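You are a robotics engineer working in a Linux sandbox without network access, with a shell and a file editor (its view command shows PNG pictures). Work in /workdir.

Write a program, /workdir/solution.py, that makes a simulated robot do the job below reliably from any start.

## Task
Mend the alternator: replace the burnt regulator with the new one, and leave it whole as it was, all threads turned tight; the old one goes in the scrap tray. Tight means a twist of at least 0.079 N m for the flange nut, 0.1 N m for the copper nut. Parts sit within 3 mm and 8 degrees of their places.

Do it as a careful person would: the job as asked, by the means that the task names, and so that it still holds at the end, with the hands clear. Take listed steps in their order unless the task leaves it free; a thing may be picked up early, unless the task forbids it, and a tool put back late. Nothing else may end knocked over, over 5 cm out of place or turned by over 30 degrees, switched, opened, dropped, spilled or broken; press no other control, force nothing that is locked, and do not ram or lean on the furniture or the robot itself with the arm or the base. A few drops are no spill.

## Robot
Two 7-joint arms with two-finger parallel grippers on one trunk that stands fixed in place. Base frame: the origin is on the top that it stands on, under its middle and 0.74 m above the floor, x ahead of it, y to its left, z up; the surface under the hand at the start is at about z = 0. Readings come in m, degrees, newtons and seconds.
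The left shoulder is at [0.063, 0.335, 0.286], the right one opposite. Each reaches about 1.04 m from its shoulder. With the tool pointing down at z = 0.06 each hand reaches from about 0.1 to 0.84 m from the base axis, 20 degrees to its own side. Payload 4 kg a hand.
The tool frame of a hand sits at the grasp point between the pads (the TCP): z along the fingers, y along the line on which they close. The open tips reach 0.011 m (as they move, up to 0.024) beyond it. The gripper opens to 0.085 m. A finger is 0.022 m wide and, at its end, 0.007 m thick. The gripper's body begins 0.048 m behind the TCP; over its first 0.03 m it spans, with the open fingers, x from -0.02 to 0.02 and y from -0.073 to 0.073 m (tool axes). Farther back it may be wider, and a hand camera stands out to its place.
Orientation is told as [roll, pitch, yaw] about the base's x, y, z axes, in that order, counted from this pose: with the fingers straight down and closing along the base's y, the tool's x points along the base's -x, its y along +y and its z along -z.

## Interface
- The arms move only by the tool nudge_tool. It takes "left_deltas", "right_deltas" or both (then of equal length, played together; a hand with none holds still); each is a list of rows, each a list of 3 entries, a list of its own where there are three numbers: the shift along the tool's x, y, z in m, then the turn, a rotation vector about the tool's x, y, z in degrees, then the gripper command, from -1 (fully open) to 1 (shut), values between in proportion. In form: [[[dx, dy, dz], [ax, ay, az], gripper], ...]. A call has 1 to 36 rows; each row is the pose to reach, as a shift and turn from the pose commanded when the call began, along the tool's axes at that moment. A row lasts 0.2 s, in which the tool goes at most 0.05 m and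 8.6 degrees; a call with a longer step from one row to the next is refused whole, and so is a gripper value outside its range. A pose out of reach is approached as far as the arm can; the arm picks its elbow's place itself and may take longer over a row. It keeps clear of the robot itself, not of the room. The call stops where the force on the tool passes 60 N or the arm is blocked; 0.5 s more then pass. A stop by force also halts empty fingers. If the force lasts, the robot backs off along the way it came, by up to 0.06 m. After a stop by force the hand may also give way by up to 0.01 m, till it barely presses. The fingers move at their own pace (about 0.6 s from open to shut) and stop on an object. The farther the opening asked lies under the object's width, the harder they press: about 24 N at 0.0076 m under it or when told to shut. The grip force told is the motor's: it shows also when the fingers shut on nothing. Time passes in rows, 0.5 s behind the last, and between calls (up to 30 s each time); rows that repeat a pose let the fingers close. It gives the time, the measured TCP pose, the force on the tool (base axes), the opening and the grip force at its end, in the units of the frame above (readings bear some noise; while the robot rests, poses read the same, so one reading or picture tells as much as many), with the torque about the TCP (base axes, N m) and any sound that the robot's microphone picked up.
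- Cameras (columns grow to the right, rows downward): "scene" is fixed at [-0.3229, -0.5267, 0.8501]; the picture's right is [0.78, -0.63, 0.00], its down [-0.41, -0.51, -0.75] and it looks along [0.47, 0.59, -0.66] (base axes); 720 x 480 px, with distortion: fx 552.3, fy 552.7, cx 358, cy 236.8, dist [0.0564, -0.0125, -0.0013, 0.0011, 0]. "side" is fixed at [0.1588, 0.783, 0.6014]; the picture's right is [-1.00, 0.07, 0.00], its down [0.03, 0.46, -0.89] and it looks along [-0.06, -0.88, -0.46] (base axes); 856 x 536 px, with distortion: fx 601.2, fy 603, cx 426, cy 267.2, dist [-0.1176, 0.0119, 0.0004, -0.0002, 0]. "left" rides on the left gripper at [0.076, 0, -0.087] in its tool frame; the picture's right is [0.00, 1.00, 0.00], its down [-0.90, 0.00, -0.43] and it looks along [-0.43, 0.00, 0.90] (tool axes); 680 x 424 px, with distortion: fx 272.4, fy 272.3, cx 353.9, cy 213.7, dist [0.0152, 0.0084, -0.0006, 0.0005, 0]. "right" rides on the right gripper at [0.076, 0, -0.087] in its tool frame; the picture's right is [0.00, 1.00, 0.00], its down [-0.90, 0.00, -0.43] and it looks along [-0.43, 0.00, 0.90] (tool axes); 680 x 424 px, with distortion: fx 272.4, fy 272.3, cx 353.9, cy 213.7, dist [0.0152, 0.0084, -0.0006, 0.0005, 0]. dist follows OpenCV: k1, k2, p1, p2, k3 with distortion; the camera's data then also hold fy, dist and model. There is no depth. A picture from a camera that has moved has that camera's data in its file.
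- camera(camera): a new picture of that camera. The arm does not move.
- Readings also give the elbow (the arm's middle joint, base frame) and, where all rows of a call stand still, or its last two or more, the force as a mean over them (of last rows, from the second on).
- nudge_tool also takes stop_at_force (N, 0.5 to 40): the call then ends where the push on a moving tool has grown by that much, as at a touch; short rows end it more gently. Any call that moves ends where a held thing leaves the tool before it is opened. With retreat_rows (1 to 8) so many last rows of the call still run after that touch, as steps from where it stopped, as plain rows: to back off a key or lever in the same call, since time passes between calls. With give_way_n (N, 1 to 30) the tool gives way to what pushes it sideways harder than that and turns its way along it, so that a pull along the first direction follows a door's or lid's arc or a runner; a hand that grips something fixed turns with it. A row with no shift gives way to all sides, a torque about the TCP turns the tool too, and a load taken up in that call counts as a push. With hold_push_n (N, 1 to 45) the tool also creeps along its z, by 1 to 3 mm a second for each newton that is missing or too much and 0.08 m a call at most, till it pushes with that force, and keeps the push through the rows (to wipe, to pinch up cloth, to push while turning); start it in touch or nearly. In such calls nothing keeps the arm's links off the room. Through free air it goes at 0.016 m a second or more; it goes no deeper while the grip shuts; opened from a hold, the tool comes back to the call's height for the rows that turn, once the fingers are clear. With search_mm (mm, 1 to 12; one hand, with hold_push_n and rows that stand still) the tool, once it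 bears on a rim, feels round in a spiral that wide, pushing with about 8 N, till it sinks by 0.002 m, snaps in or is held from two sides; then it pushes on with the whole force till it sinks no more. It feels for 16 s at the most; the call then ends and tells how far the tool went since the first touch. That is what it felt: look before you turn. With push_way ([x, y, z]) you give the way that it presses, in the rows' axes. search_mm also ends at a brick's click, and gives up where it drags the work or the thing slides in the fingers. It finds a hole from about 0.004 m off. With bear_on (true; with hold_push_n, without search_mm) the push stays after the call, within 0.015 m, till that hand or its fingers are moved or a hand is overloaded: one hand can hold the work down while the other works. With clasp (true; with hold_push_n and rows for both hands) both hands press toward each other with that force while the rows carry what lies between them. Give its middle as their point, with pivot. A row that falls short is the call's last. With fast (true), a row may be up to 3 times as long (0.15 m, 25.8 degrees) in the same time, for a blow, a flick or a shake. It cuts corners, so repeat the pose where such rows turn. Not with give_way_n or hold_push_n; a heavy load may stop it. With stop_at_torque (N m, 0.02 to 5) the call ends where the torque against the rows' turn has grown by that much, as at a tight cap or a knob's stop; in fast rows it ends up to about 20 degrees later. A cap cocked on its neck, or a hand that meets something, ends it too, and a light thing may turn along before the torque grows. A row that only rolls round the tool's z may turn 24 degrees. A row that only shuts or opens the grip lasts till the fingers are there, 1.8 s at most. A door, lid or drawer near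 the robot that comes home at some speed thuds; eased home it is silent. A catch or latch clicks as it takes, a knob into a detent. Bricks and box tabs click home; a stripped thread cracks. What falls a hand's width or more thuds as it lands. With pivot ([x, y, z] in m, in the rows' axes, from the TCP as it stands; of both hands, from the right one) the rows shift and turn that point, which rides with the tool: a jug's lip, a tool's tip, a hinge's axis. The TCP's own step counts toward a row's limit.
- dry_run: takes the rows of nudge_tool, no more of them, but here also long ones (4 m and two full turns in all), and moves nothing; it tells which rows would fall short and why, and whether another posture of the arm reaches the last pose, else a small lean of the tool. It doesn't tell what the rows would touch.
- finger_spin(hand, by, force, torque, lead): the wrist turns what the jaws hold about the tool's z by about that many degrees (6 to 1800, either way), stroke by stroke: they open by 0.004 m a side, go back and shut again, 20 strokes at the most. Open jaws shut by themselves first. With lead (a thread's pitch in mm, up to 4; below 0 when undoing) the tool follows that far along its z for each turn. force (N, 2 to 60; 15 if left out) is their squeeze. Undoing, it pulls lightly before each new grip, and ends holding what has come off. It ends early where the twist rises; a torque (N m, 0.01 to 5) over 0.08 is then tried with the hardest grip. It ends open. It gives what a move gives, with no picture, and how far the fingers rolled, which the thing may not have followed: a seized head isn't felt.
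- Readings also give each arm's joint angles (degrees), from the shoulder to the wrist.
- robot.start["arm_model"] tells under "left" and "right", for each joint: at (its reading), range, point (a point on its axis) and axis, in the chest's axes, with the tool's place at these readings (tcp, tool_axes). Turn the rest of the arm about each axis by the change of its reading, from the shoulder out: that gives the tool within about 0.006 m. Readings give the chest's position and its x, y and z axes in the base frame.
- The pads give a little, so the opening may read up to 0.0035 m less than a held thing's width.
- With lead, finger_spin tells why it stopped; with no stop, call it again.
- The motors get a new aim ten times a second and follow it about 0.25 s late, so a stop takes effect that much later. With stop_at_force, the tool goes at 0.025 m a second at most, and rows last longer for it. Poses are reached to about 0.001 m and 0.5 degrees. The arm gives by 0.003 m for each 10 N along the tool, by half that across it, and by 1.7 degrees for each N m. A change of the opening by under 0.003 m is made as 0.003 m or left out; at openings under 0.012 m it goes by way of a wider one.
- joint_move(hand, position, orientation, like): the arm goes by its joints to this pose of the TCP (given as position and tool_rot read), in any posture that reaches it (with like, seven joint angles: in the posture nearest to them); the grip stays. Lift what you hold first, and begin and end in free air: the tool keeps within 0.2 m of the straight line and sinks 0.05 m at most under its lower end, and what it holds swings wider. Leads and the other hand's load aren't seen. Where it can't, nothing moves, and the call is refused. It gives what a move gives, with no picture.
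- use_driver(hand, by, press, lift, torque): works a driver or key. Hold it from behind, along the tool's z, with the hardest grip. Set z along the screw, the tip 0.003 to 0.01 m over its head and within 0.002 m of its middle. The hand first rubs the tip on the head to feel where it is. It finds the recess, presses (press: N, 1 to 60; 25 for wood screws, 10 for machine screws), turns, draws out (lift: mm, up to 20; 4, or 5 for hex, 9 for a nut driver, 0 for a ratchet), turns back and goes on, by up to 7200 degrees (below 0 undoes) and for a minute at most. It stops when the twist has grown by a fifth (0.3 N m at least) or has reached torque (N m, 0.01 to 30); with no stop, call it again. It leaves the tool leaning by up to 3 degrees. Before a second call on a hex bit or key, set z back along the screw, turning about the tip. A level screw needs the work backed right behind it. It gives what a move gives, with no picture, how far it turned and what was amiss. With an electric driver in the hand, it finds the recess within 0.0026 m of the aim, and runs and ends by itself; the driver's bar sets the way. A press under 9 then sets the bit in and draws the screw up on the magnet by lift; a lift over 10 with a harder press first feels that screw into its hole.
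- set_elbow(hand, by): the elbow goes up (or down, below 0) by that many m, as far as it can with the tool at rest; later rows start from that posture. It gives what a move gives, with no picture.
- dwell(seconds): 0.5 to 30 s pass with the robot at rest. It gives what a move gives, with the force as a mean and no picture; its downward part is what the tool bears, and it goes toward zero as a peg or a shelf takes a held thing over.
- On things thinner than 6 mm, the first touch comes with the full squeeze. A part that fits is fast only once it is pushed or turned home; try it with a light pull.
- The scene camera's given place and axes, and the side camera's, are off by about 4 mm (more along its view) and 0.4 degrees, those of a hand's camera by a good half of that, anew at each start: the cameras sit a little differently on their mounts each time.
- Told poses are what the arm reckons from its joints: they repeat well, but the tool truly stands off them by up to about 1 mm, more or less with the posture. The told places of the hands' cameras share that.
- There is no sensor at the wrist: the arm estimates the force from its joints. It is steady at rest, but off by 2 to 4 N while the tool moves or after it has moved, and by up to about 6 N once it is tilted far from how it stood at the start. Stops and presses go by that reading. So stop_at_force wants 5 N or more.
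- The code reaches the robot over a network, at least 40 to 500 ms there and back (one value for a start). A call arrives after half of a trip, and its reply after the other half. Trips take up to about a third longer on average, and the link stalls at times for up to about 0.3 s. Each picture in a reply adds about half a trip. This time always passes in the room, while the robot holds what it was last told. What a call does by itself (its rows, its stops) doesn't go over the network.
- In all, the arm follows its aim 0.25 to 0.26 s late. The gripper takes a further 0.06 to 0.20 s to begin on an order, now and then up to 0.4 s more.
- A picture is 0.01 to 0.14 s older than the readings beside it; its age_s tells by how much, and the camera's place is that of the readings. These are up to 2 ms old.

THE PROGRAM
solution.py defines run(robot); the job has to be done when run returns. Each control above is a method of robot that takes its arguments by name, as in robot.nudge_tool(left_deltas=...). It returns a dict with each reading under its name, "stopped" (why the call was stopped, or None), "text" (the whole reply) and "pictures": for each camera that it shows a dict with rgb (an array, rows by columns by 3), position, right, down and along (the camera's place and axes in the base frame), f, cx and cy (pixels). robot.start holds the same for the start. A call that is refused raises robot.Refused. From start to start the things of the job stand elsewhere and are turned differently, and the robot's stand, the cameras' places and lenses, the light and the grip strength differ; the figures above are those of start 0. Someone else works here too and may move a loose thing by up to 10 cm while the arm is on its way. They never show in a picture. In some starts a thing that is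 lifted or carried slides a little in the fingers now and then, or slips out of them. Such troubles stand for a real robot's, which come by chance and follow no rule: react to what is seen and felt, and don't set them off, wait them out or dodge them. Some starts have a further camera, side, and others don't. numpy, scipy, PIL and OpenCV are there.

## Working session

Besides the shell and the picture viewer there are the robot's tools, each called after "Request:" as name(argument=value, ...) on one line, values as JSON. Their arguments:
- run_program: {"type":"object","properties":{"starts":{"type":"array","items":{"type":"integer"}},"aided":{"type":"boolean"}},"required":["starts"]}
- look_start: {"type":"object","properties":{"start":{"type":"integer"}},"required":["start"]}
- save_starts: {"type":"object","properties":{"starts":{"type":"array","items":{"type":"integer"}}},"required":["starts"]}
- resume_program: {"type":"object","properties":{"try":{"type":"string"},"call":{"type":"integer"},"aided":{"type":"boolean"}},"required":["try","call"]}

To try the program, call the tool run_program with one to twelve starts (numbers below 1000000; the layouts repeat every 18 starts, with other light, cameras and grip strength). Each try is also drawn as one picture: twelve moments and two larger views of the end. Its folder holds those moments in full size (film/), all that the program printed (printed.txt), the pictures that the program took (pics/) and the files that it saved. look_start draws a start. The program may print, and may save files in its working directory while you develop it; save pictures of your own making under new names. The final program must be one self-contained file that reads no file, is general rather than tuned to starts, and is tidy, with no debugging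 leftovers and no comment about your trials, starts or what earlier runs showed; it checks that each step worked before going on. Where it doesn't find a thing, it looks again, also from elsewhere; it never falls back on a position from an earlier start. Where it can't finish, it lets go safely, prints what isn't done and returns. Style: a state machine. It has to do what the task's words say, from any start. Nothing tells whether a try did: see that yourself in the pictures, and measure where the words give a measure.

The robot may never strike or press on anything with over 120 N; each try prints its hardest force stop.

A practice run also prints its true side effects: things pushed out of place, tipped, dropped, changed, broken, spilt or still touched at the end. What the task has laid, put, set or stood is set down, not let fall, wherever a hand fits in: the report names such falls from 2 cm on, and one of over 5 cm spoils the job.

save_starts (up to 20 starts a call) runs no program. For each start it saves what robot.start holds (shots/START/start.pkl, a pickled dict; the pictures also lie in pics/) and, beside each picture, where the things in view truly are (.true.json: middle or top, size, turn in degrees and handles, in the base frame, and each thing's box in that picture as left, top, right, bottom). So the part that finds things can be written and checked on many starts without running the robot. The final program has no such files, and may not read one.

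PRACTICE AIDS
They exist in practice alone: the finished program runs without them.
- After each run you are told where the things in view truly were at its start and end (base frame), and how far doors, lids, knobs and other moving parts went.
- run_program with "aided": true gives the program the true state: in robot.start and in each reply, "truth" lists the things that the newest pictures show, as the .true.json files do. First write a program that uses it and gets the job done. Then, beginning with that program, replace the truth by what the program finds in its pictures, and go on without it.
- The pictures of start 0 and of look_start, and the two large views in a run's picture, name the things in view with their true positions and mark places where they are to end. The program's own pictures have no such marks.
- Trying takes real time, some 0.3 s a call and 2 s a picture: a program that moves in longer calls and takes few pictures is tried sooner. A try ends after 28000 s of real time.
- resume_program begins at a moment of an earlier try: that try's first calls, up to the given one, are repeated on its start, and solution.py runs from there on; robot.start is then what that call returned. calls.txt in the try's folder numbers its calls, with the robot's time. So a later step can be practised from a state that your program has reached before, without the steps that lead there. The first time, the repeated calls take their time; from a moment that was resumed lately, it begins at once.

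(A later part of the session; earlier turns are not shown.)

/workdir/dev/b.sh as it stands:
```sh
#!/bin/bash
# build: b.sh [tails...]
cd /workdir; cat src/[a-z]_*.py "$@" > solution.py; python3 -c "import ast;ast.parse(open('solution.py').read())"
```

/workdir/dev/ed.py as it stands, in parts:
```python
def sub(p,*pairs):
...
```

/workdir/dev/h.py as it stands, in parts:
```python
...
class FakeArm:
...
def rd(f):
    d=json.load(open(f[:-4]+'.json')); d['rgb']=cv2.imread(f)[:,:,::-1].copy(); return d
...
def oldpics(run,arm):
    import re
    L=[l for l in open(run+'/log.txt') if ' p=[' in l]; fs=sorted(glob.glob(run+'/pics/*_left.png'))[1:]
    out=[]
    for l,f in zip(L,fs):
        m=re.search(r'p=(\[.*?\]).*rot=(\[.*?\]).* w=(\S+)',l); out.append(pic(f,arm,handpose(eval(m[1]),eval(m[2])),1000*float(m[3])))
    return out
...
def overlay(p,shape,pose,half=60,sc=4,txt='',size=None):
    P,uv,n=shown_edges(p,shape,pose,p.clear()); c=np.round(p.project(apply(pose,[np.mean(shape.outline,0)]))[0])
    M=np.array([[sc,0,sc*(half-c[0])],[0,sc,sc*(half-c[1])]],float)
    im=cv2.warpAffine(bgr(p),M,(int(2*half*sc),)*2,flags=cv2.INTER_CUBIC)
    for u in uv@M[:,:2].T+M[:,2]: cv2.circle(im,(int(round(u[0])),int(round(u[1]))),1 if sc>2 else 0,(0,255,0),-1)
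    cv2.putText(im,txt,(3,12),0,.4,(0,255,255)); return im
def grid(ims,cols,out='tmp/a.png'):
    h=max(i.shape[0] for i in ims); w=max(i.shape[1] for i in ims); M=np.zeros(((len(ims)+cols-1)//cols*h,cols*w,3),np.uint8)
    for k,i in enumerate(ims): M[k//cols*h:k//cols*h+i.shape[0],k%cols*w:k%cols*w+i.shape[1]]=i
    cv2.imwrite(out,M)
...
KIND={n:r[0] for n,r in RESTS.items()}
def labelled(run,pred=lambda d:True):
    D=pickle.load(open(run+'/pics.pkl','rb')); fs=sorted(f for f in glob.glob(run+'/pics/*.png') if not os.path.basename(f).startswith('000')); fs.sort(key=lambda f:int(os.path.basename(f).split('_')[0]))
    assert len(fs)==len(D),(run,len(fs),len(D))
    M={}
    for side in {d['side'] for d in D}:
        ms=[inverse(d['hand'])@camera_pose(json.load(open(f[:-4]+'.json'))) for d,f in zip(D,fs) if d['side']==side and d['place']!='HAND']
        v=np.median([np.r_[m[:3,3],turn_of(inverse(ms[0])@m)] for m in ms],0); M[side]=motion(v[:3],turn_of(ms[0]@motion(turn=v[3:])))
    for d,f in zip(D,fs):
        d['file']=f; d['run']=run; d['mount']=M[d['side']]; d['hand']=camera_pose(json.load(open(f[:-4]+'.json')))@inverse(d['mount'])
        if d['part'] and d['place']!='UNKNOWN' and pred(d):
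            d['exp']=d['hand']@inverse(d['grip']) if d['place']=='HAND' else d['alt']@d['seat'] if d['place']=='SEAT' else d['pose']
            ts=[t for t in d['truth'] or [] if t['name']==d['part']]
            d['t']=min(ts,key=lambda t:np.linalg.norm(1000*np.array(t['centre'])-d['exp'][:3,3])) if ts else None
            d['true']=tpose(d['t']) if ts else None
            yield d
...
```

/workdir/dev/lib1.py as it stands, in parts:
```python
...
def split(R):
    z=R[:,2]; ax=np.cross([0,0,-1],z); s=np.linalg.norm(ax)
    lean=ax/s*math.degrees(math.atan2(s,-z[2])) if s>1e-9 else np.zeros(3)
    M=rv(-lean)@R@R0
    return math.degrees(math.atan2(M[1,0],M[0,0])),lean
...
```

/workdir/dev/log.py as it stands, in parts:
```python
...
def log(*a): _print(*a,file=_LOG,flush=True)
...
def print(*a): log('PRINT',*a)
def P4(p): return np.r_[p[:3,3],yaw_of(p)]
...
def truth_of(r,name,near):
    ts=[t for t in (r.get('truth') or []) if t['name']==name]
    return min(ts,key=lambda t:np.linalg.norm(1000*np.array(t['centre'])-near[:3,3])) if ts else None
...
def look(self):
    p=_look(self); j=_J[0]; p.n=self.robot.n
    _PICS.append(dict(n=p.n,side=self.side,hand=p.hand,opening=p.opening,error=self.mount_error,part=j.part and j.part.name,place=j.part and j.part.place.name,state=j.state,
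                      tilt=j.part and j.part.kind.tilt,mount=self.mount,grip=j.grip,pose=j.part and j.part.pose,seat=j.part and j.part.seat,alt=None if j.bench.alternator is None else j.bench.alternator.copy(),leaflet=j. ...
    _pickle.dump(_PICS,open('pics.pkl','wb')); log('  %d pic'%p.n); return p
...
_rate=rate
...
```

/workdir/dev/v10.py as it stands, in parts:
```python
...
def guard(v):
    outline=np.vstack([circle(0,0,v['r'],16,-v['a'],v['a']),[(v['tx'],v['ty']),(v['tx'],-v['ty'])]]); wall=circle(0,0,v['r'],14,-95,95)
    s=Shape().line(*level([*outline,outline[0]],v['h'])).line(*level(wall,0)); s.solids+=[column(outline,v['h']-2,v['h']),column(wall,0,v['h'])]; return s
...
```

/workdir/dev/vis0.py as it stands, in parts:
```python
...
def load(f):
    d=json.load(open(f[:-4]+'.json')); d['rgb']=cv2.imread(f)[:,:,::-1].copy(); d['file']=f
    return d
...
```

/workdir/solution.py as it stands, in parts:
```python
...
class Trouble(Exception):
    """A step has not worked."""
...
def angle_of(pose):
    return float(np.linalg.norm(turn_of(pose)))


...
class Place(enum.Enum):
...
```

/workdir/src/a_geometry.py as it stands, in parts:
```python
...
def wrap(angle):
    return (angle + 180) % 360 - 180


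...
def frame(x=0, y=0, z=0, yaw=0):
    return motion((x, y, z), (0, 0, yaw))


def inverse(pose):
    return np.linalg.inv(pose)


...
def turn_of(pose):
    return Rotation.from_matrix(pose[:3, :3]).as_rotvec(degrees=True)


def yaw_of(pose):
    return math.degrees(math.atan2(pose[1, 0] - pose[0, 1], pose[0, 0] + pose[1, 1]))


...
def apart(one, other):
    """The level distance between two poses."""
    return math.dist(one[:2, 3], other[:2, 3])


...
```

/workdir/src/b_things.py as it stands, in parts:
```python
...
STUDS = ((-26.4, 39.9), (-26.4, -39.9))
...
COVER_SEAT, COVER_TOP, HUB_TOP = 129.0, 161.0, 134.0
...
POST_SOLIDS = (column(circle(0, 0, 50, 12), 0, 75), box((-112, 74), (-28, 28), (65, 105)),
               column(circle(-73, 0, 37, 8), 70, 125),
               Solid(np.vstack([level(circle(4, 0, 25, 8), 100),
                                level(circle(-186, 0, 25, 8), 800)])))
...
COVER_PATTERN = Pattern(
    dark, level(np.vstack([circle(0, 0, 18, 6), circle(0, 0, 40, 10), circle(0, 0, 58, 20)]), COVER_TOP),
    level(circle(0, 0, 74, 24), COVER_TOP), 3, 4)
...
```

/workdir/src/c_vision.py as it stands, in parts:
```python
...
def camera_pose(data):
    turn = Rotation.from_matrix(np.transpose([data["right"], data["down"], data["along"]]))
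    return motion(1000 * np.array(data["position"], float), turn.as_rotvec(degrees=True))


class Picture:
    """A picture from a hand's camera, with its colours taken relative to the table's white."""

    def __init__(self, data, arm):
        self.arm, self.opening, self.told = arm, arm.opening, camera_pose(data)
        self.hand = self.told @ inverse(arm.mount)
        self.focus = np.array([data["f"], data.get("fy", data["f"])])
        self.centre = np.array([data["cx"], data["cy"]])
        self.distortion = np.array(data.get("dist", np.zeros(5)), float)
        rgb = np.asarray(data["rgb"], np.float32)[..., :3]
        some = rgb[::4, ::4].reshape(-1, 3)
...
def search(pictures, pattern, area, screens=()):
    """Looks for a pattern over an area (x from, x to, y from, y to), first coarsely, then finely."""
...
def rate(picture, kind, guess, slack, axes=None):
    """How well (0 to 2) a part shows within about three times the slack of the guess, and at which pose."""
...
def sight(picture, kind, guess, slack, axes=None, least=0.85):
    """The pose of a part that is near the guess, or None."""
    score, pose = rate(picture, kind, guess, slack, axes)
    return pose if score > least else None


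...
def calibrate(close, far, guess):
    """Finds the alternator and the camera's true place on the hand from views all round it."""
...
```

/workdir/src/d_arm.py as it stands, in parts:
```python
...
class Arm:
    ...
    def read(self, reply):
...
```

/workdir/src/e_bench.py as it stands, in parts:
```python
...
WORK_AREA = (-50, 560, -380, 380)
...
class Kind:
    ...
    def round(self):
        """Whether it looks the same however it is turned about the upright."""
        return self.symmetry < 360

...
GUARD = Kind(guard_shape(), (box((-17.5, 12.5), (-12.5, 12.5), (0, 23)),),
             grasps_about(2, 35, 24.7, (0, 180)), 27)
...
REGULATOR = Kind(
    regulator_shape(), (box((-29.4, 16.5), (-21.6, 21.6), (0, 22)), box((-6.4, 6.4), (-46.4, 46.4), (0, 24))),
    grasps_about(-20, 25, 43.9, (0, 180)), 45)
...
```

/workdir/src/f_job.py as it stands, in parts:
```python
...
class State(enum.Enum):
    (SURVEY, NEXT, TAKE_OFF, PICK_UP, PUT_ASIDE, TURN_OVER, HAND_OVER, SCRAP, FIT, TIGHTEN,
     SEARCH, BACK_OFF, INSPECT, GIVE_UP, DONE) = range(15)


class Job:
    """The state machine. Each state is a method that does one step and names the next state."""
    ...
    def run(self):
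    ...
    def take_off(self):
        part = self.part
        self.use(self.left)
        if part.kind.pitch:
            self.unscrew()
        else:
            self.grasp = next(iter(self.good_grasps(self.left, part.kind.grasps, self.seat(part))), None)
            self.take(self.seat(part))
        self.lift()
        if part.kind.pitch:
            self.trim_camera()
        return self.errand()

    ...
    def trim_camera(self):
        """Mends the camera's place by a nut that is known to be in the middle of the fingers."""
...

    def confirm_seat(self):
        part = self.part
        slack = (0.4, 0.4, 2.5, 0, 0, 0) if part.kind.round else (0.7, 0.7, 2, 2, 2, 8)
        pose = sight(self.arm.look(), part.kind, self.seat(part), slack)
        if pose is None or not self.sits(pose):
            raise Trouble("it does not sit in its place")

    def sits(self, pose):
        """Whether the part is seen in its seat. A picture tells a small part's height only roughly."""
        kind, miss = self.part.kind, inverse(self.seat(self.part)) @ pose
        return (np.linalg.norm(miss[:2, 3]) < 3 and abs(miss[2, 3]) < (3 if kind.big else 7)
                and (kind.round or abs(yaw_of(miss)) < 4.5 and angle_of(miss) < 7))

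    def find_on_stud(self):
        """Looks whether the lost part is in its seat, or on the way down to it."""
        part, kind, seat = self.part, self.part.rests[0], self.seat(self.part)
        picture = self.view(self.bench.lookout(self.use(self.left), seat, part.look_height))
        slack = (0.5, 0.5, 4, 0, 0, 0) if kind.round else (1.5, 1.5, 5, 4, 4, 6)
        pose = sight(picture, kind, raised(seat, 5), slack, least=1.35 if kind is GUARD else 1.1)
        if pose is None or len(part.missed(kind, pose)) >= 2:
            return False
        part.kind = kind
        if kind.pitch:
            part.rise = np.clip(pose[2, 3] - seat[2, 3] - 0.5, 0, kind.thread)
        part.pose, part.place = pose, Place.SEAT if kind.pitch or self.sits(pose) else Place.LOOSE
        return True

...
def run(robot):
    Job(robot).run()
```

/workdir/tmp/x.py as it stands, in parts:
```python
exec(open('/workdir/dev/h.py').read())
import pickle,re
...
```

```bash
cd /workdir && cp bak/solution_054.py solution.py && cat runs/056_start*/printed.txt
```

```text
start [74.5  -0.13 87.2 ] [ 113.24 -113.11  -25.62] [357.  118.7 445.1] -179.9
['pictures', 'stopped', 'taken', 'text', 'truth']
0 [74.4  -0.13 87.2 ] [ 113.22 -113.11  -25.61] moved [0. 0. 0.] base [0.1 0.  0. ]
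1 [75.45  1.06 87.57] [ 113.23 -113.15  -25.51] moved [0. 0. 0.] base [ 1.19 -0.95  0.37]
2 [76.75  0.36 87.07] [ 113.15 -113.11  -25.55] moved [0. 0. 0.] base [ 2.25  0.49 -0.13]
3 [76.15 -1.2  87.27] [ 113.15 -113.12  -25.64] moved [0. 0. 0.] base [1.07 1.65 0.07]
4 [75.81  1.44 87.43] [ 113.33 -113.01  -25.46] moved [0. 0. 0.] base [ 2.01 -0.35  0.23]
5 [76.96 -0.39 87.13] [ 113.11 -113.13  -25.51] moved [0. 0. 0.] base [ 2.26  1.02 -0.07]
start [76.35  1.17 87.06] [ 113.08 -113.22  -25.59] [301.  226.  419.8] -179.8998254668533
['pictures', 'stopped', 'taken', 'text', 'truth']
0 [76.35  1.17 87.06] [ 113.08 -113.23  -25.59] moved [0. 0. 0.] base [0. 0. 0.]
1 [76.7  -0.67 87.17] [ 113.13 -113.29  -25.63] moved [ 0. -0. -0.] base [-1.84 -0.34  0.11]
2 [75.35 -1.23 87.03] [ 113.02 -113.2   -25.56] moved [-0. -0.  0.] base [-1.   -2.4  -0.03]
3 [74.45  0.25 87.23] [ 113.   -113.32  -25.62] moved [-0.  0.  0.] base [ 0.92 -1.91  0.17]
4 [76.07 -0.54 87.34] [ 113.15 -113.1   -25.51] moved [0. 0. 0.] base [-1.63 -0.6   0.27]
5 [74.98 -0.79 86.93] [ 113.05 -113.27  -25.67] moved [ 0. -0. -0.] base [-0.2  -2.39 -0.12]
```

```bash
cd /workdir && cat > dev/rf.py <<'E'
exec(open('/workdir/dev/h.py').read())
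import re
from multiprocessing import Pool
def readings(run):
    out={}; last={}
    for l in open(run+'/log.txt'):
        m=re.match(r'\s+(\d+) \[\d+\] ([lr]) \d+ \[([^\]]*)\]',l)
        if m: last[m[2]]=np.array(m[3].split(),float)
        m=re.match(r'\s+(\d+) pic',l)
        if m: out[int(m[1])]=dict(last)
    return out
def one(run):
    try:
        D=pickle.load(open(run+'/pics.pkl','rb')); R=readings(run)
        fs=sorted((f for f in glob.glob(run+'/pics/*.png') if not os.path.basename(f).startswith('000')),key=lambda f:int(os.path.basename(f).split('_')[0]))
        if len(fs)!=len(D) or D[0]['state']!='SURVEY' or 'mount' not in D[0] or len(D)<20: return None
        res=[]; txt=run[5:]
        for new in (0,1):
            a=FakeArm(); a.mount=D[0]['mount']
            def P(k):
                a.opening=D[k]['opening']; p=Picture(rd(fs[k]),a)
                if new: p.hand[:3,3]=R[D[k]['n']]['l'][:3]; p.told=p.hand@a.mount
                return p
            V=[P(k) for k in range(8)]
            guess,_=search(V[:4],COVER_PATTERN,WORK_AREA,POST_SOLIDS)
            alt,share=calibrate(V[4:8],[V[0],V[3]],guess)
            tr=[]
            for k,d in enumerate(D):
                if d['state']=='TAKE_OFF' and d['place']=='HAND' and 'nut' in d['part']:
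                    p=P(k); q=sight(p,KIND[d['part']],p.hand@inverse(d['grip']),(1,1,0,0,0,0))
                    if q is not None: tr.append((inverse(p.hand)@q)[:2,3])
            felt=[d['alt'] for d in D if d['alt'] is not None][-1]
            res.append(np.r_[share,(alt-felt)[:2,3],np.mean(tr,0) if tr else (np.nan,np.nan)])
            txt+=' | '+str(res[-1])
        print(txt,flush=True); return res
    except Exception as e: print(run,repr(e))
runs=[os.path.dirname(f) for f in sorted(glob.glob('runs/0[345]*/pics.pkl'))]
with Pool(os.cpu_count()) as p: X=np.array([r for r in p.map(one,runs,1) if r])
print(len(X)); print('mean',np.nanmean(X,0)); print('rms',np.sqrt(np.nanmean(X**2,0)))
E
nproc; OMP_NUM_THREADS=1 timeout 550 python3 dev/rf.py
```

```text
2
030_start104 | [ 0.84 -0.33  0.8  -0.41 -0.38] | [ 0.83  0.08  0.32 -0.39 -0.13]
030_start103 | [ 0.87  0.78  0.01 -1.55 -0.18] | [ 0.87 -0.23  0.01 -0.72 -0.06]
030_start105 | [ 0.86 -0.13 -1.22  0.07  1.37] | [ 0.87 -0.24 -0.    0.23  0.13]
030_start106 | [ 0.83  0.11  1.07 -0.26 -0.86] | [ 0.83 -0.25 -0.09  0.06  0.01]
030_start107 | [ 0.83 -1.47 -0.15  2.04 -0.06] | [ 0.83 -0.42 -0.2   0.79 -0.11]
030_start108 | [ 0.87  0.56 -0.05 -0.58  0.49] | [ 0.88 -0.42 -0.1   0.24  0.08]
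030_start110 | [ 0.86 -1.33 -0.08  1.2  -0.03] | [ 0.85 -0.34 -0.05 -0.35 -0.14]
030_start117 | [ 0.88  0.75  0.24 -1.06 -0.57] | [ 0.87 -0.27 -0.12  0.    0.21]
030_start120 | [ 0.87 -0.92  0.47  1.28 -0.12] | [ 0.88 -0.31 -0.15  0.71  0.04]
030_start119 | [ 0.83  0.39  0.8  -1.02 -0.8 ] | [ 0.83 -0.13 -0.17 -0.06  0.01]
030_start121 | [ 0.83 -0.75 -1.19  1.21  1.01] | [ 0.83 -0.66 -0.15  0.45 -0.07]
030_start122 | [ 0.84 -0.53  0.7   0.02 -0.16] | [ 0.83 -0.45 -0.09  0.63  0.06]
031_start108 | [ 0.89  0.49 -0.07 -0.35  0.39] | [ 0.89 -0.38 -0.2   0.52 -0.04]
031_start117 | [ 0.88  0.64  0.37 -1.   -0.35] | [ 0.88 -0.41 -0.16 -0.24  0.1 ]
031_start120 | [ 0.88 -0.8   0.59  0.63 -0.07] | [ 0.88 -0.19 -0.11  0.05  0.08]
031_start122 | [ 0.84 -0.43  0.61 -0.25 -0.8 ] | [ 0.84 -0.41 -0.07 -0.15  0.04]
032_start123 | [ 0.87 -0.95 -1.    0.98  1.  ] | [ 0.88 -0.35 -0.15  0.29 -0.09]
032_start124 | [ 0.89  0.46 -0.26 -1.04  0.15] | [ 0.88 -0.3  -0.25  0.   -0.05]
032_start125 | [ 0.88 -0.78 -1.04  1.22  0.91] | [ 0.88 -0.19 -0.06  0.17 -0.1 ]
032_start126 | [ 0.87 -0.05 -0.37 -0.56  0.22] | [ 0.87 -0.57  0.04  0.23 -0.27]
032_start127 | [ 0.85  0.91  0.38 -2.38  0.07] | [ 0.85 -0.15 -0.05 -0.52 -0.02]
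032_start128 | [ 0.82  0.54  0.84 -1.57 -0.2 ] | [ 0.82 -0.54  0.06 -0.08  0.11]
032_start129 | [ 0.85  0.09 -0.72 -0.72  0.45] | [ 0.85 -0.33  0.08 -0.73  0.24]
032_start130 | [ 0.83  0.49  1.32 -1.33 -0.57] | [ 0.82 -0.16  0.27 -0.79  0.37]
035_start123 | [ 0.88 -0.91 -1.01  0.68  1.08] | [ 0.87 -0.28  0.05 -0.2   0.06]
035_start125 | [ 0.87 -0.87 -0.79  1.42  0.83] | [ 0.88 -0.14 -0.04 -0.1   0.61]
035_start126 | [ 0.87  0.06 -0.27 -0.67  0.06] | [ 0.87 -0.44  0.09 -0.04 -0.15]
035_start127 | [ 0.84  0.79  0.44 -1.14 -0.22] | [ 0.84 -0.28 -0.08  0.62  0.19]
035_start129 | [ 0.84  0.05 -0.77 -0.09  0.8 ] | [ 0.84 -0.26  0.01  0.45  0.12]
035_start130 | [ 0.84  0.39  1.38 -1.09 -0.52] | [ 0.83 -0.19  0.31 -0.04 -0.06]
036_start123 | [ 0.88 -0.91 -0.98  0.32  1.21] | [ 0.88 -0.28 -0.07  0.09  0.01]
036_start126 | [ 0.86 -0.13 -0.42 -0.19  0.07] | [ 0.87 -0.57  0.05  0.53 -0.09]
037_start123 | [0.88 0.   0.    nan  nan] | [0.88 0.68 0.83  nan  nan]
037_start126 | [0.87 0.   0.    nan  nan] | [ 0.86 -0.46  0.33   nan   nan]
037_start129 | [0.85 0.   0.    nan  nan] | [ 0.85 -0.34  0.83   nan   nan]
038_start124 | [ 0.88  0.47 -0.24 -0.82  0.28] | [ 0.88 -0.36 -0.19  0.2   0.06]
038_start125 | [ 0.87 -0.76 -0.91  0.83  1.03] | [ 0.87 -0.14  0.02 -0.34  0.12]
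038_start127 | [ 0.85  0.75  0.36 -1.68 -0.05] | [ 0.85 -0.26 -0.04  0.29  0.16]
038_start128 | [ 0.82  0.66  0.77 -1.89 -0.18] | [ 0.82 -0.45  0.11 -0.31 -0.12]
038_start129 | [ 0.84 -0.04 -0.7  -0.3   0.61] | [ 0.84 -0.36  0.11  0.27 -0.01]
038_start130 | [ 0.82  0.55  1.36 -1.41 -0.63] | [ 0.82 -0.09  0.32 -0.69  0.42]
045_start123 | [0.88 0.   0.    nan  nan] | [0.87 0.74 0.83  nan  nan]
045_start129 | [0.85 0.   0.    nan  nan] | [ 0.85 -0.44  0.77   nan   nan]
047_start126 | [0.87 0.   0.    nan  nan] | [ 0.87 -0.52  0.38   nan   nan]
047_start128 | [0.82 0.   0.    nan  nan] | [ 0.82 -1.08 -0.68   nan   nan]
051_start158 | [ 0.87 -1.03 -0.56  1.36  0.6 ] | [ 0.87 -0.12  0.2   0.38 -0.09]
46
mean [[ 0.86 -0.07 -0.01 -0.26  0.15]
 [ 0.86 -0.29  0.06  0.04  0.04]]
rms [[0.86 0.63 0.69 1.1  0.62]
 [0.86 0.4  0.3  0.41 0.17]]
```

```bash
cd /workdir && cat > dev/gd3.py <<'E'
exec(open('/workdir/dev/h.py').read())
from multiprocessing import Pool
MOUNT=pickle.load(open('runs/051_start158/pics.pkl','rb'))[0]['mount'].copy(); MOUNT[:3,3]=(76,0,87.2)
def one(run):
    fs=sorted((f for f in glob.glob(run+'/pics/*_left.png') if not os.path.basename(f).startswith('000')),key=lambda f:int(os.path.basename(f).split('_')[0]))
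    a=FakeArm(); a.mount=MOUNT
    def P(f,w): a.opening=w; return Picture(rd(f),a)
    V=[P(f,85) for f in fs[:8]]
    guess,_=search(V[:4],COVER_PATTERN,WORK_AREA,POST_SOLIDS)
    alt,share=calibrate(V[4:8],[V[0],V[3]],guess)
    seat=alt@frame(z=HUB_TOP)
    hands=[(f,camera_pose(json.load(open(f[:-4]+'.json')))@inverse(MOUNT)) for f in fs[8:]]
    c=[k for k,(f,h) in enumerate(hands) if apart(h,seat)<8 and 208<h[2,3]<219]
    return [dict(run=run,alt=alt,error=a.mount_error,mount=MOUNT,held=hands[k-1][0],seat=hands[k][0],before=hands[k-2][0]) for k in c]
runs=sorted(glob.glob('runs/033_*')+glob.glob('runs/048_*')+glob.glob('runs/050_*')+glob.glob('runs/054_*')+glob.glob('runs/038_*')+glob.glob('runs/030_*'))
with Pool(2) as p: X=sum(p.map(one,runs,1),[])
pickle.dump(X,open('tmp/guard.pkl','wb')); print(len(runs),len(X))
E
OMP_NUM_THREADS=1 timeout 570 python3 dev/gd3.py
cat > dev/gd4.py <<'E'
exec(open('/workdir/dev/h.py').read())
X=pickle.load(open('tmp/guard.pkl','rb')); ims=[]; E=[]
for d in X:
    a=FakeArm(); a.mount=d['mount']; a.mount_error=d['error']
    def P(f,w): a.opening=w; return Picture(rd(f),a)
    seat=d['alt']@frame(z=HUB_TOP); p=P(d['seat'],38.7); p0=P(d['held'],24.7)
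    s,q=rate(p,GUARD,seat,(0.7,0.7,2,2,2,8)); s2,q2=rate(p,GUARD,seat,(2,2,0,0,0,8))
    rs=d['alt']@frame(STUDS[0][0],0,HUB_TOP); s1,r=rate(p,REGULATOR,rs,(1.5,1.5,0,0,0,0.01))
    g=GUARD.grasps[0 if abs(wrap(yaw_of(p0.hand)-yaw_of(seat)))<90 else 1].pose
    pads,exp=p0.hand@frame(z=-18),p0.hand@inverse(g)
    s0,q0=rate(p0,GUARD,exp,(1.5,0.3,1.5,0,4,4),pads); m0=inverse(exp)@q0
    true=inverse(p.hand@inverse(g))@q2
    m,m2,mr=inverse(seat)@q,inverse(seat)@q2,inverse(rs)@r
    E.append(np.r_[m0[0,3],true[0,3],m0[0,3]-true[0,3],m2[:2,3],mr[:2,3]])
    print(d['run'][5:],'yaw %4d'%yaw_of(p0.hand),'held %.2f'%s0,m0[:3,3].round(1),turn_of(m0).round(0),'after',true[:2,3].round(1),'err %.1f'%E[-1][2],'| now %.2f'%s,m[:3,3].round(1),'| flat %.2f'%s2,m2[:2,3].round(1),'%.1f'%yaw_of(m2),'reg',mr[:2,3].round(1))
    if abs(E[-1][2])>1.2: ims+=[overlay(p0,GUARD.shape,q0,45,3.5,d['run'][-3:]),overlay(p,GUARD.shape,q2,45,3.5,d['run'][-3:]+' seat')]
E=np.array(E); print(E.mean(0),E.std(0))
if ims: grid(ims[:16],4,'tmp/m.png')
E
timeout 500 python3 dev/gd4.py
```

```text
66 61
030_start103 yaw    0 held 1.50 [-2.4  0.1 -0.1] [-0. -0. -2.] after [-2.5 -0. ] err 0.1 | now 1.64 [0.  0.3 0.3] | flat 1.66 [-0.1  0.3] 0.6 reg [0.2 0.2]
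030_start104 yaw    0 held 1.36 [ 1.2 -0.1  2.6] [0. 1. 0.] after [0.1 0.3] err 1.1 | now 1.62 [-0.2  0.1  0.5] | flat 1.58 [-0.3  0.1] -0.4 reg [-0.2  0. ]
030_start105 yaw    0 held 1.42 [-0.  -0.   1.1] [0. 1. 2.] after [-1.3  0.2] err 1.3 | now 1.52 [ 0.3 -0.6  0.3] | flat 1.46 [ 0.4 -0.9] -0.8 reg [ 0.4 -0.3]
030_start106 yaw    0 held 1.26 [ 1.3  0.2 -0.1] [ 0. -1.  2.] after [0.8 0.7] err 0.5 | now 1.48 [-0.  -0.5  0.9] | flat 1.44 [-0.4 -0.6] -2.8 reg [-0.1 -0.2]
030_start107 yaw    0 held 1.21 [ 1.8  0.1 -0.3] [-0. -0. -0.] after [ 1.5 -0. ] err 0.3 | now 1.47 [ 0.6 -0.2  0.4] | flat 1.50 [ 0.8 -0.2] -0.3 reg [-0.  -0.1]
030_start110 yaw    0 held 0.95 [ 3.2 -0.1  1.3] [-0.  0.  0.] after [2.8 0.2] err 0.4 | now 1.47 [-0.1  0.4  0.2] | flat 1.45 [-0.1  0.4] -0.4 reg [-0.2  0.1]
030_start117 yaw   42 held 0.75 [-2.8  0.4  2.3] [-0.  1. -7.] after [-4.6 -4.6] err 1.8 | now 0.86 [-0.1  0.5 -0.8] | flat 0.85 [-0.5  0.8] 2.4 reg [ 0.9 -0.4]
030_start117 yaw   43 held 0.70 [ 0.9  0.  -0.9] [-0. -0. -0.] after [-1.5 -0.9] err 2.4 | now 0.80 [-0.1  1.  -1.4] | flat 0.92 [-2.3  1.9] -2.9 reg [0.6 0.7]
030_start117 yaw   43 held 0.58 [-1.   0.1  0.5] [ 0.  2. -2.] after [-3.5  0.7] err 2.6 | now 0.83 [-0.   0.9 -1.2] | flat 0.82 [-0.6  2.1] 0.2 reg [0.6 1. ]
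030_start119 yaw    0 held 1.31 [ 0.6 -0.1  2.1] [0. 1. 2.] after [-0.   0.8] err 0.6 | now 1.52 [0.4 0.7 0.4] | flat 1.50 [0.6 0.8] 2.6 reg [-0.3 -0.5]
030_start120 yaw    0 held 1.27 [1.7 0.1 0.7] [-0.  1. -4.] after [ 1.6 -0.1] err 0.1 | now 1.50 [ 0.8  0.  -0.5] | flat 1.52 [ 1.3 -0.1] -1.0 reg [0.5 0.4]
030_start121 yaw    0 held 1.25 [ 0.9 -0.1  1.8] [-0.  0. -1.] after [-0.3  0.4] err 1.2 | now 1.40 [ 0.6 -0.9 -0.4] | flat 1.42 [ 1.3 -1. ] -0.3 reg [ 0.6 -0.5]
030_start122 yaw    0 held 1.36 [0.7 0.1 2.4] [0. 1. 1.] after [ 1.5 -2.4] err -0.8 | now 1.61 [-0.   0.5  1. ] | flat 1.56 [-0.3  0.6] -5.3 reg [-0.  -0.5]
033_start131 yaw    0 held 1.33 [ 0.4  0.  -0.1] [ 0. -0.  1.] after [ 0.5 -0.2] err -0.1 | now 1.50 [ 0.2 -0.2  0.6] | flat 1.50 [ 0.2 -0.2] -0.8 reg [ 0.3 -0.4]
033_start132 yaw    0 held 1.48 [ 1.3  0.  -0. ] [-0. -1. -0.] after [ 1.7 -0.5] err -0.5 | now 1.40 [ 0.7  0.3 -0.4] | flat 1.41 [1.3 0.3] 0.6 reg [ 0.6 -0.3]
033_start133 yaw    0 held 1.25 [1.8 0.1 3.3] [ 0.  2. -1.] after [0.6 0.1] err 1.3 | now 1.37 [-0.  -0.4  0.3] | flat 1.35 [ 0.  -0.6] -0.3 reg [ 0.2 -0.3]
033_start134 yaw    0 held 1.11 [1.  0.  0.1] [0. 2. 1.] after [-1.2 -0.8] err 2.2 | now 1.45 [ 0.3 -0.6  0.9] | flat 1.41 [ 0.2 -0.6] -1.2 reg [-0.1  0. ]
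033_start135 yaw    0 held 1.21 [2.1 0.1 0.2] [ 0.  0. -2.] after [ 3.2 -0.2] err -1.1 | now 1.42 [ 0.6  0.8 -1.1] | flat 1.48 [1.4 1.1] 2.8 reg [-0.3  0.4]
033_start136 yaw    0 held 1.53 [-1.5  0.  -0.3] [ 0. -1.  0.] after [ 0.1 -0. ] err -1.6 | now 1.54 [ 0.4  0.3 -0.6] | flat 1.55 [0.8 0.2] 0.5 reg [ 0.4 -0. ]
033_start137 yaw    0 held 1.31 [1.7 0.  2.5] [0. 1. 1.] after [ 1.3 -0.1] err 0.3 | now 1.57 [-0.2 -0.3  0.2] | flat 1.52 [-0.3 -0.4] -0.4 reg [ 0.3 -0.5]
033_start138 yaw    0 held 1.39 [-1.1 -0.1  0.7] [-0.  0.  1.] after [-2.   0.1] err 0.9 | now 1.56 [0.3 0.3 0.2] | flat 1.54 [0.4 0.2] 0.8 reg [0.2 0.2]
033_start139 yaw -177 held 1.49 [ 3.8 -0.1  0.3] [ -0. -13.  -4.] after [11.6 -0.3] err -7.8 | now 1.81 [0.  0.1 0.6] | flat 1.70 [-0.3 -0.3] 0.7 reg [ 0.6 -0.2]
033_start140 yaw    0 held 1.45 [-0.5 -0.   0.8] [-0.  0. -0.] after [-1.4 -0.2] err 0.9 | now 1.52 [ 0.6  0.3 -1. ] | flat 1.56 [1.4 0.3] 0.4 reg [ 0.5 -0. ]
033_start141 yaw    0 held 1.31 [-0.7  0.1  1.5] [-0.  1. -0.] after [-1.4  0.4] err 0.7 | now 1.55 [ 0.3 -0.3  0. ] | flat 1.50 [ 0.7 -0.4] 0.4 reg [-0.1  0.1]
033_start142 yaw    0 held 1.34 [ 0.3 -0.  -0.6] [ 0.  1. -1.] after [-0.9 -0.4] err 1.3 | now 1.43 [ 0.7 -0.2 -1.1] | flat 1.47 [ 1.7 -0.2] 0.6 reg [0.5 0.2]
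048_start143 yaw    0 held 1.48 [ 0.1  0.  -0.2] [-0.  0. -1.] after [-0.4  0.1] err 0.5 | now 1.50 [ 0.2 -0.3 -0.2] | flat 1.51 [ 0.5 -0.3] -0.6 reg [ 0.4 -0. ]
048_start144 yaw    0 held 1.39 [ 3.5 -0.   2.9] [-0.  1.  1.] after [ 2.4 -0.5] err 1.1 | now 1.53 [ 0.5 -0.7 -0.3] | flat 1.52 [ 0.7 -0.8] -0.5 reg [0.5 0.2]
048_start145 yaw    0 held 1.02 [ 2.8 -0.1  1.6] [0. 1. 2.] after [3.4 0. ] err -0.6 | now 1.51 [-0.   0.5 -0. ] | flat 1.51 [0.1 0.5] -0.2 reg [-0.6  0.2]
048_start146 yaw    0 held 1.29 [ 0.4 -0.   1.5] [0. 0. 1.] after [-0.2  0.2] err 0.6 | now 1.52 [-0.   0.3  0.7] | flat 1.46 [-0.2  0.2] 0.7 reg [-0.  -0.2]
048_start147 yaw    0 held 1.45 [-1.5 -0.   0.7] [0. 0. 0.] after [-2.6 -0.2] err 1.1 | now 1.56 [-0.1 -0.1  0.5] | flat 1.56 [-0.  -0.1] 0.1 reg [ 0.1 -0.5]
048_start148 yaw    0 held 1.18 [1.7 0.2 2.3] [ 0.  1. -1.] after [ 0.9 -0.1] err 0.8 | now 1.57 [ 0.3 -0.5  0.2] | flat 1.56 [ 0.4 -0.5] 0.8 reg [-0.   0.4]
048_start149 yaw    0 held 1.47 [-0.1  0.2 -0.2] [-0. -0. -7.] after [0.7 0.4] err -0.8 | now 1.49 [ 0.3  0.1 -0.3] | flat 1.52 [0.7 0.1] -0.7 reg [ 0.4 -0.3]
048_start150 yaw    0 held 1.43 [ 1.9 -0.  -1.1] [-0. -0. -0.] after [ 2.9 -0.9] err -1.0 | now 1.42 [ 0.8 -0.6 -0.6] | flat 1.45 [ 1.2 -0.8] -0.1 reg [ 0.4 -0.5]
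048_start151 yaw    0 held 1.38 [ 0.1 -0.  -0.6] [-0. -0.  7.] after [0.9 0.1] err -0.8 | now 1.55 [-0.  -0.1  0.1] | flat 1.55 [-0.1 -0.1] 0.2 reg [0.2 0.1]
048_start152 yaw    0 held 1.39 [-2.1 -0.1  0.1] [-0.  4.  4.] after [-5.2 -0.3] err 3.0 | now 1.47 [ 0.2 -0.7  0.4] | flat 1.49 [ 0.  -0.5] 0.3 reg [ 0.6 -0. ]
048_start153 yaw    0 held 1.26 [ 1.2 -0.1  3.3] [-0.  1.  0.] after [-0.2 -0.3] err 1.4 | now 1.50 [ 0.5 -0.6  0.2] | flat 1.47 [ 0.7 -0.7] -0.6 reg [-0.2 -0.2]
048_start154 yaw    0 held 1.51 [-1.6  0.1  0.6] [ 0.  0. -1.] after [-1.7  0.1] err 0.0 | now 1.47 [ 0.1 -0.7  0.4] | flat 1.47 [ 0. -1.] -0.6 reg [-0.3 -0.1]
050_start155 yaw    0 held 1.08 [1.3 0.  1.5] [ 0. -0.  0.] after [ 1.7 -0.4] err -0.4 | now 1.50 [ 0.1 -0.   0.2] | flat 1.53 [ 0.2 -0.1] -0.3 reg [-0.2 -0. ]
050_start156 yaw    0 held 1.23 [0.3 0.2 0.3] [-0. -0. -5.] after [0.  0.1] err 0.3 | now 1.45 [ 0.5 -0.6  0.4] | flat 1.42 [ 0.6 -0.6] -3.7 reg [ 0.1 -0.1]
050_start157 yaw    0 held 1.41 [1.2 0.1 0.1] [ 0.  1. -2.] after [ 0.8 -0.7] err 0.4 | now 1.49 [ 0.5 -0.7 -0.2] | flat 1.50 [ 0.9 -0.8] -0.0 reg [ 0.2 -0.3]
050_start158 yaw    0 held 1.34 [ 1.6 -0.1  2.6] [-0.  2.  1.] after [-0.2 -0.1] err 1.8 | now 1.54 [ 0.5 -0.6  0. ] | flat 1.50 [ 0.6 -0.7] 1.9 reg [ 0.4 -0.4]
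050_start159 yaw    0 held 1.37 [ 2.2  0.  -0.7] [-0. -0. -1.] after [ 2.7 -0.2] err -0.5 | now 1.46 [ 0.7 -0.1 -0.6] | flat 1.54 [ 1.4 -0. ] 0.2 reg [ 0.7 -0.3]
050_start160 yaw    0 held 1.40 [-0.7 -0.   2.1] [0. 1. 1.] after [-1.6 -0.1] err 1.0 | now 1.55 [ 0.3  0.3 -0.3] | flat 1.57 [0.6 0.3] 0.8 reg [-0.1 -0.2]
050_start161 yaw    0 held 1.29 [-1.7  0.   0.5] [ 0.  4. -2.] after [-5.4  0.2] err 3.8 | now 1.65 [ 0.  -0.2  0. ] | flat 1.64 [ 0.2 -0.3] -0.4 reg [ 0.3 -0.6]
050_start162 yaw    0 held 1.32 [ 0.4  0.1 -0.3] [-0. -0. -2.] after [ 1.1 -0.2] err -0.7 | now 1.47 [-0.1 -0.5  0.5] | flat 1.48 [-0.4 -0.5] 0.9 reg [ 0.2 -0.4]
050_start163 yaw    0 held 1.31 [ 1.5 -0.1  3.7] [-0.  1.  1.] after [-0.9 -0.1] err 2.4 | now 1.49 [0.  0.5 0.5] | flat 1.45 [-0.1  0.6] 0.9 reg [-0.  -0.4]
050_start164 yaw    0 held 1.41 [ 0.6 -0.   3.7] [-0.  1.  1.] after [-0.4 -0.2] err 1.0 | now 1.51 [-0.   0.4  0.3] | flat 1.51 [-0.1  0.4] -0.5 reg [0.3 0.1]
050_start165 yaw    0 held 1.39 [-1.6  0.3 -0.4] [ 0. -0. -2.] after [-0.8 -0. ] err -0.8 | now 1.69 [0.  0.2 0.2] | flat 1.68 [-0.1  0.2] 0.8 reg [ 0.8 -0.4]
050_start166 yaw    0 held 1.29 [1.5 0.1 0.5] [ 0.  0. -2.] after [ 1.2 -0.1] err 0.4 | now 1.48 [ 0.1 -0.2  1.2] | flat 1.40 [-0.3 -0.3] 0.5 reg [-0.6 -0. ]
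054_start167 yaw    0 held 1.39 [-0.9  0.1  0.4] [ 0.  0. -5.] after [-0.8 -0.1] err -0.1 | now 1.46 [ 0.7 -0.7  0.3] | flat 1.41 [ 1.1 -0.8] -1.6 reg [ 0.3 -0.8]
054_start168 yaw    0 held 1.37 [0.4 0.1 1.2] [-0.  0.  0.] after [0.9 0.1] err -0.5 | now 1.46 [-0.1  0.9  0.7] | flat 1.43 [-0.2  1.1] -3.8 reg [0.5 0.8]
054_start169 yaw    0 held 1.36 [2.2 0.2 0.7] [-0. -0. -3.] after [ 1.4 -0.3] err 0.7 | now 1.50 [ 0.  -0.4  1.1] | flat 1.40 [-0.4 -0.4] 0.9 reg [ 0.3 -0.3]
054_start170 yaw    0 held 1.37 [ 1.8  0.  -0.6] [ 0. -1. -2.] after [ 2.2 -0.2] err -0.5 | now 1.50 [ 0.2 -0.1 -0.6] | flat 1.49 [ 0.7 -0.1] 1.1 reg [ 0.6 -0.6]
054_start171 yaw    0 held 1.32 [1.1 0.1 0. ] [-0. -0. -1.] after [ 1.7 -0.4] err -0.6 | now 1.63 [-0.1 -0.2  0.5] | flat 1.58 [-0.3 -0.2] -0.3 reg [-0.1 -0.2]
054_start172 yaw    0 held 1.36 [0.7 0.2 2. ] [-0.  0. -1.] after [ 0.4 -0.2] err 0.3 | now 1.52 [-0.1 -0.4  1. ] | flat 1.47 [-0.4 -0.4] -2.5 reg [-0.1  0.5]
054_start173 yaw    0 held 1.39 [0.5 0.1 2.1] [ 0.  1. -0.] after [ 0.6 -0.3] err -0.0 | now 1.60 [ 0.2 -0.3  0.2] | flat 1.58 [ 0.2 -0.4] -0.0 reg [-0.  0.]
054_start174 yaw    0 held 1.31 [ 1.1  0.  -0.4] [-0. -0.  1.] after [ 1.2 -0.8] err -0.2 | now 1.51 [ 0.6 -1.   0.5] | flat 1.48 [ 0.4 -1.2] -0.0 reg [ 0.2 -0.4]
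054_start175 yaw    0 held 1.37 [0.8 0.2 2.4] [ 0.  1. -4.] after [-0.2 -0.2] err 1.0 | now 1.40 [ 0.7 -0.6 -0.7] | flat 1.41 [ 1.3 -0.5] -0.3 reg [ 0.4 -0.3]
054_start176 yaw    0 held 1.48 [ 1.8  0.1 -0.1] [ 0. -0. -0.] after [ 2.4 -0.8] err -0.6 | now 1.56 [ 0.3  0.4 -0.1] | flat 1.56 [0.3 0.4] 0.4 reg [ 0.6 -0.5]
054_start177 yaw    0 held 1.36 [ 2.   0.1 -0.2] [ 0. -0. -0.] after [1.6 0.4] err 0.4 | now 1.55 [-0.2  0.1  0.3] | flat 1.51 [-0.2  0.1] 0.0 reg [ 0.1 -0.5]
054_start178 yaw    0 held 1.23 [ 1.5 -0.2  3.6] [-0.  2.  2.] after [-1.5  0. ] err 3.0 | now 1.26 [ 0.6 -0.1 -1.1] | flat 1.28 [1.9 0.7] 1.8 reg [0.8 0.2]
[ 0.67  0.26  0.41  0.32 -0.06  0.22 -0.11] [1.42 2.4  1.53 0.71 0.64 0.34 0.36]
```

```bash
cd /workdir && cat > dev/rf2.py <<'E'
exec(open('/workdir/dev/rf.py').read().split('def one')[0])
A=[]
for f in sorted(glob.glob('runs/0[345]*/pics.pkl')):
    run=os.path.dirname(f); D=pickle.load(open(f,'rb')); R=readings(run)
    if 'mount' not in D[0]: continue
    for side in ('left','right'):
        S=[d for d in D if d['side']==side and side[0] in R.get(d['n'],{})]
        if len(S)<3: continue
        M=S[0]['mount'].copy(); M[:3,3]=(76,0,87.2)
        e=np.array([(d['hand']@d['mount']@inverse(M))[:3,3]-R[d['n']][side[0]][:3] for d in S]); r=e-np.median(e,0); A.extend(r)
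        k=np.linalg.norm(r,axis=1).argmax()
        if np.linalg.norm(r[k])>1.3: print(run,side,np.median(e,0),r[k],S[k]['n'],S[k]['state'],S[k]['hand'][:3,3])
A=np.array(A); print(len(A),A.std(0),np.percentile(np.linalg.norm(A,axis=1),[50,90,99,100]))
E
python3 dev/rf2.py; cat dev/centre.py; cat dev/ed.py; grep -n "trim\|\.told\|\.hand\b" src/*.py
```

```text
runs/036_start126 left [ 0.53 -0.17  0.09] [ 0.75  0.94 -0.49] 297 SEARCH [ 247.14 -186.57  219.53]
runs/038_start129 left [ 0.28 -0.57  0.03] [ 1.11  0.87 -0.39] 675 PICK_UP [  33.34 -128.32   69.94]
8015 [0.25 0.26 0.19] [0.34 0.6  0.88 1.47]


# dev: seat the guard off its place again and again
import random
class CJob(Job):
    rounds=0
    def seen_grip(self,taken):
        g=Job.seen_grip(self,taken)
        if self.part.kind is GUARD:
            e=frame(random.uniform(1,3),0,0,random.uniform(-5,5)); log('NOTE offset',P4(e)); return e@g
        return g
    def centre(self):
        def tr():
            t=truth_of(self.arm.robot.camera(camera='left'),self.part.name,self.seat(self.part)); return t and (t['centre'],t['yaw'],t['tilt'])
        a=tr(); n=self.arm.robot.n; Job.centre(self); n=self.arm.robot.n-n; log('CENTRE',a,'->',tr(),'calls',n)
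        self.rounds+=1
        if self.rounds>=6: return State.DONE
        self.take(self.seat(self.part)); self.lift(); return State.FIT
DevJob=CJob
def sub(p,*pairs):
    p='/workdir/'+p; s=open(p).read()
    for a,b in pairs:
        if isinstance(a,tuple):
            i=s.index(a[0]); j=s.index(a[1],i); s=s[:i]+b+s[j:]
        else:
            assert s.count(a)==1,(p,a,s.count(a)); s=s.replace(a,b)
    open(p,'w').write(s)
src/c_vision.py:14:        self.arm, self.opening, self.told = arm, arm.opening, camera_pose(data)
src/c_vision.py:15:        self.hand = self.told @ inverse(arm.mount)
src/c_vision.py:28:        return self.told @ self.arm.mount_error
src/c_vision.py:61:            corners = self.project(apply(self.hand, solid.corners)).round().astype(np.int32)
src/c_vision.py:180:            ((picture.project(apply(trial, points), picture.told @ error) - pixels) * normals).sum(1)
src/c_vision.py:308:    terms = np.vstack([np.c_[np.eye(2), -picture.hand[:2, :2]] for picture in close])
src/c_vision.py:310:    arm.mount_error = motion((inverse(close[0].told) @ close[0].hand)[:3, :2] @ shift)
src/f_job.py:35:        self.felt, self.trims = [], 0
src/f_job.py:94:            self.trim_camera()
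src/f_job.py:319:        pads, expected = picture.hand @ frame(z=-18), picture.hand @ inverse(taken)
src/f_job.py:325:                return inverse(pose) @ picture.hand
src/f_job.py:328:    def trim_camera(self):
src/f_job.py:331:        pose = sight(picture, self.part.kind, picture.hand @ inverse(self.grip), (1, 1, 0, 0, 0, 0))
src/f_job.py:332:        if pose is not None and apart(pose, picture.hand) < 2.5:
src/f_job.py:333:            self.trims += 1
src/f_job.py:334:            shift = -(inverse(picture.hand) @ pose)[:2, 3] / self.trims
```

```bash
cd /workdir && python3 - <<'E'
exec(open('dev/ed.py').read())
sub('src/c_vision.py',
('''    """A picture from a hand's camera, with its colours taken relative to the table's white."""
''','''    """A picture from a hand's camera, placed by the arm's reading.

    Its colours are taken relative to the table's white.
    """
'''),
('''        self.arm, self.opening, self.told = arm, arm.opening, camera_pose(data)
        self.hand = self.told @ inverse(arm.mount)
''','''        self.arm, self.opening = arm, arm.opening
        self.hand = camera_pose(data) @ inverse(arm.mount)
        self.hand[:3, 3] = arm.pose[:3, 3]
        self.told = self.hand @ arm.mount
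'''))
sub('src/f_job.py',
('self.felt, self.trims = [], 0','self.felt = []'),
('''        if part.kind.pitch:
            self.trim_camera()
''',''),
(('    def trim_camera(self):','    def confirm_seat(self):'),''),
(('    def confirm_seat(self):','    def find_on_stud(self):'),'''    def confirm_seat(self):
        part, picture = self.part, self.arm.look()
        slack = (0.4, 0.4, 2.5, 0, 0, 0) if part.kind.round else (0.7, 0.7, 2, 2, 2, 8)
        pose = sight(picture, part.kind, self.seat(part), slack)
        if pose is None or not self.sits(picture, pose):
            raise Trouble("it does not sit in its place")

    def sits(self, picture, pose):
        """Whether the part, which the picture shows at this pose, is in its seat.

        A picture tells a small part's height only roughly. No stud holds the guard in its
        place, so it is measured once more, at the height of its seat.
        """
        kind, seat = self.part.kind, self.seat(self.part)
        if kind is GUARD and apart(rate(picture, kind, seat, (2, 2, 0, 0, 0, 8))[1], seat) > 2.3:
            return False
        miss = inverse(seat) @ pose
        return (np.linalg.norm(miss[:2, 3]) < 3 and abs(miss[2, 3]) < (3 if kind.big else 7)
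                and (kind.round or abs(yaw_of(miss)) < 4.5 and angle_of(miss) < 7))

'''),
('''        part.pose, part.place = pose, Place.SEAT if kind.pitch or self.sits(pose) else Place.LOOSE
''','''        part.pose, part.place = pose, Place.SEAT if kind.pitch or self.sits(picture, pose) else Place.LOOSE
'''))
E
cat > dev/off.py <<'E'

# dev: seat the guard off its place the first time
import random
class OJob(Job):
    first=True
    def seen_grip(self,taken):
        g=Job.seen_grip(self,taken); log('NOTE grip',self.part.name,'taken',P4(inverse(self.grasp.pose)@taken),'seen',P4(inverse(self.grasp.pose)@g))
        if self.part.kind is GUARD and self.first:
            self.first=False
            e=frame(random.Random(int(self.bench.alternator[0,3]*1000)).uniform(2.2,4.5)); log('NOTE offset',P4(e)); return e@g
        return g
    def sits(self,picture,pose):
        r=Job.sits(self,picture,pose)
        if self.part.kind is GUARD:
            seat=self.seat(self.part); t=truth_of(self.arm.robot.last,self.part.name,seat)
            log('SITS',r,'flat',P4(inverse(seat)@_rate(picture,GUARD,seat,(2,2,0,0,0,8))[1]),'pose',P4(inverse(seat)@pose),'true',t and (t['centre'],t['yaw'],t['tilt']),'seat',seat[:2,3])
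        return r
DevJob=OJob
E
dev/b.sh && python3 dev/unused.py; diff solution.py bak/solution_054.py; awk 'length>112' solution.py | wc -l; dev/b.sh dev/log.py dev/off.py
```

```text
once: ['back_off', 'pick_up', 'inspect', 'take_off', 'tighten', 'turn_over', '__post_init__', 'hand_over', 'give_up']
free unpack {'values', 'axes', 'free', 'first_error', 'slack', 'within'}
free misses {'unpack'}
free costs {'misses'}
429,432c429
<     """A picture from a hand's camera, placed by the arm's reading.
< 
<     Its colours are taken relative to the table's white.
<     """
---
>     """A picture from a hand's camera, with its colours taken relative to the table's white."""
435,438c432,433
<         self.arm, self.opening = arm, arm.opening
<         self.hand = camera_pose(data) @ inverse(arm.mount)
<         self.hand[:3, 3] = arm.pose[:3, 3]
<         self.told = self.hand @ arm.mount
---
>         self.arm, self.opening, self.told = arm, arm.opening, camera_pose(data)
>         self.hand = self.told @ inverse(arm.mount)
1336c1331
<         self.felt = []
---
>         self.felt, self.trims = [], 0
1393a1389,1390
>         if part.kind.pitch:
>             self.trim_camera()
1626a1624,1632
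>     def trim_camera(self):
>         """Mends the camera's place by a nut that is known to be in the middle of the fingers."""
>         arm, picture = self.arm, self.arm.look()
>         pose = sight(picture, self.part.kind, picture.hand @ inverse(self.grip), (1, 1, 0, 0, 0, 0))
>         if pose is not None and apart(pose, picture.hand) < 2.5:
>             self.trims += 1
>             shift = -(inverse(picture.hand) @ pose)[:2, 3] / self.trims
>             arm.mount_error = inverse(arm.mount) @ frame(*shift) @ arm.mount @ arm.mount_error
> 
1628c1634
<         part, picture = self.part, self.arm.look()
---
>         part = self.part
1630,1631c1636,1637
<         pose = sight(picture, part.kind, self.seat(part), slack)
<         if pose is None or not self.sits(picture, pose):
---
>         pose = sight(self.arm.look(), part.kind, self.seat(part), slack)
>         if pose is None or not self.sits(pose):
1634,1643c1640,1642
<     def sits(self, picture, pose):
<         """Whether the part, which the picture shows at this pose, is in its seat.
< 
<         A picture tells a small part's height only roughly. No stud holds the guard in its
<         place, so it is measured once more, at the height of its seat.
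<         """
<         kind, seat = self.part.kind, self.seat(self.part)
<         if kind is GUARD and apart(rate(picture, kind, seat, (2, 2, 0, 0, 0, 8))[1], seat) > 2.3:
<             return False
<         miss = inverse(seat) @ pose
---
>     def sits(self, pose):
>         """Whether the part is seen in its seat. A picture tells a small part's height only roughly."""
>         kind, miss = self.part.kind, inverse(self.seat(self.part)) @ pose
1658c1657
<         part.pose, part.place = pose, Place.SEAT if kind.pitch or self.sits(picture, pose) else Place.LOOSE
---
>         part.pose, part.place = pose, Place.SEAT if kind.pitch or self.sits(pose) else Place.LOOSE
0
```

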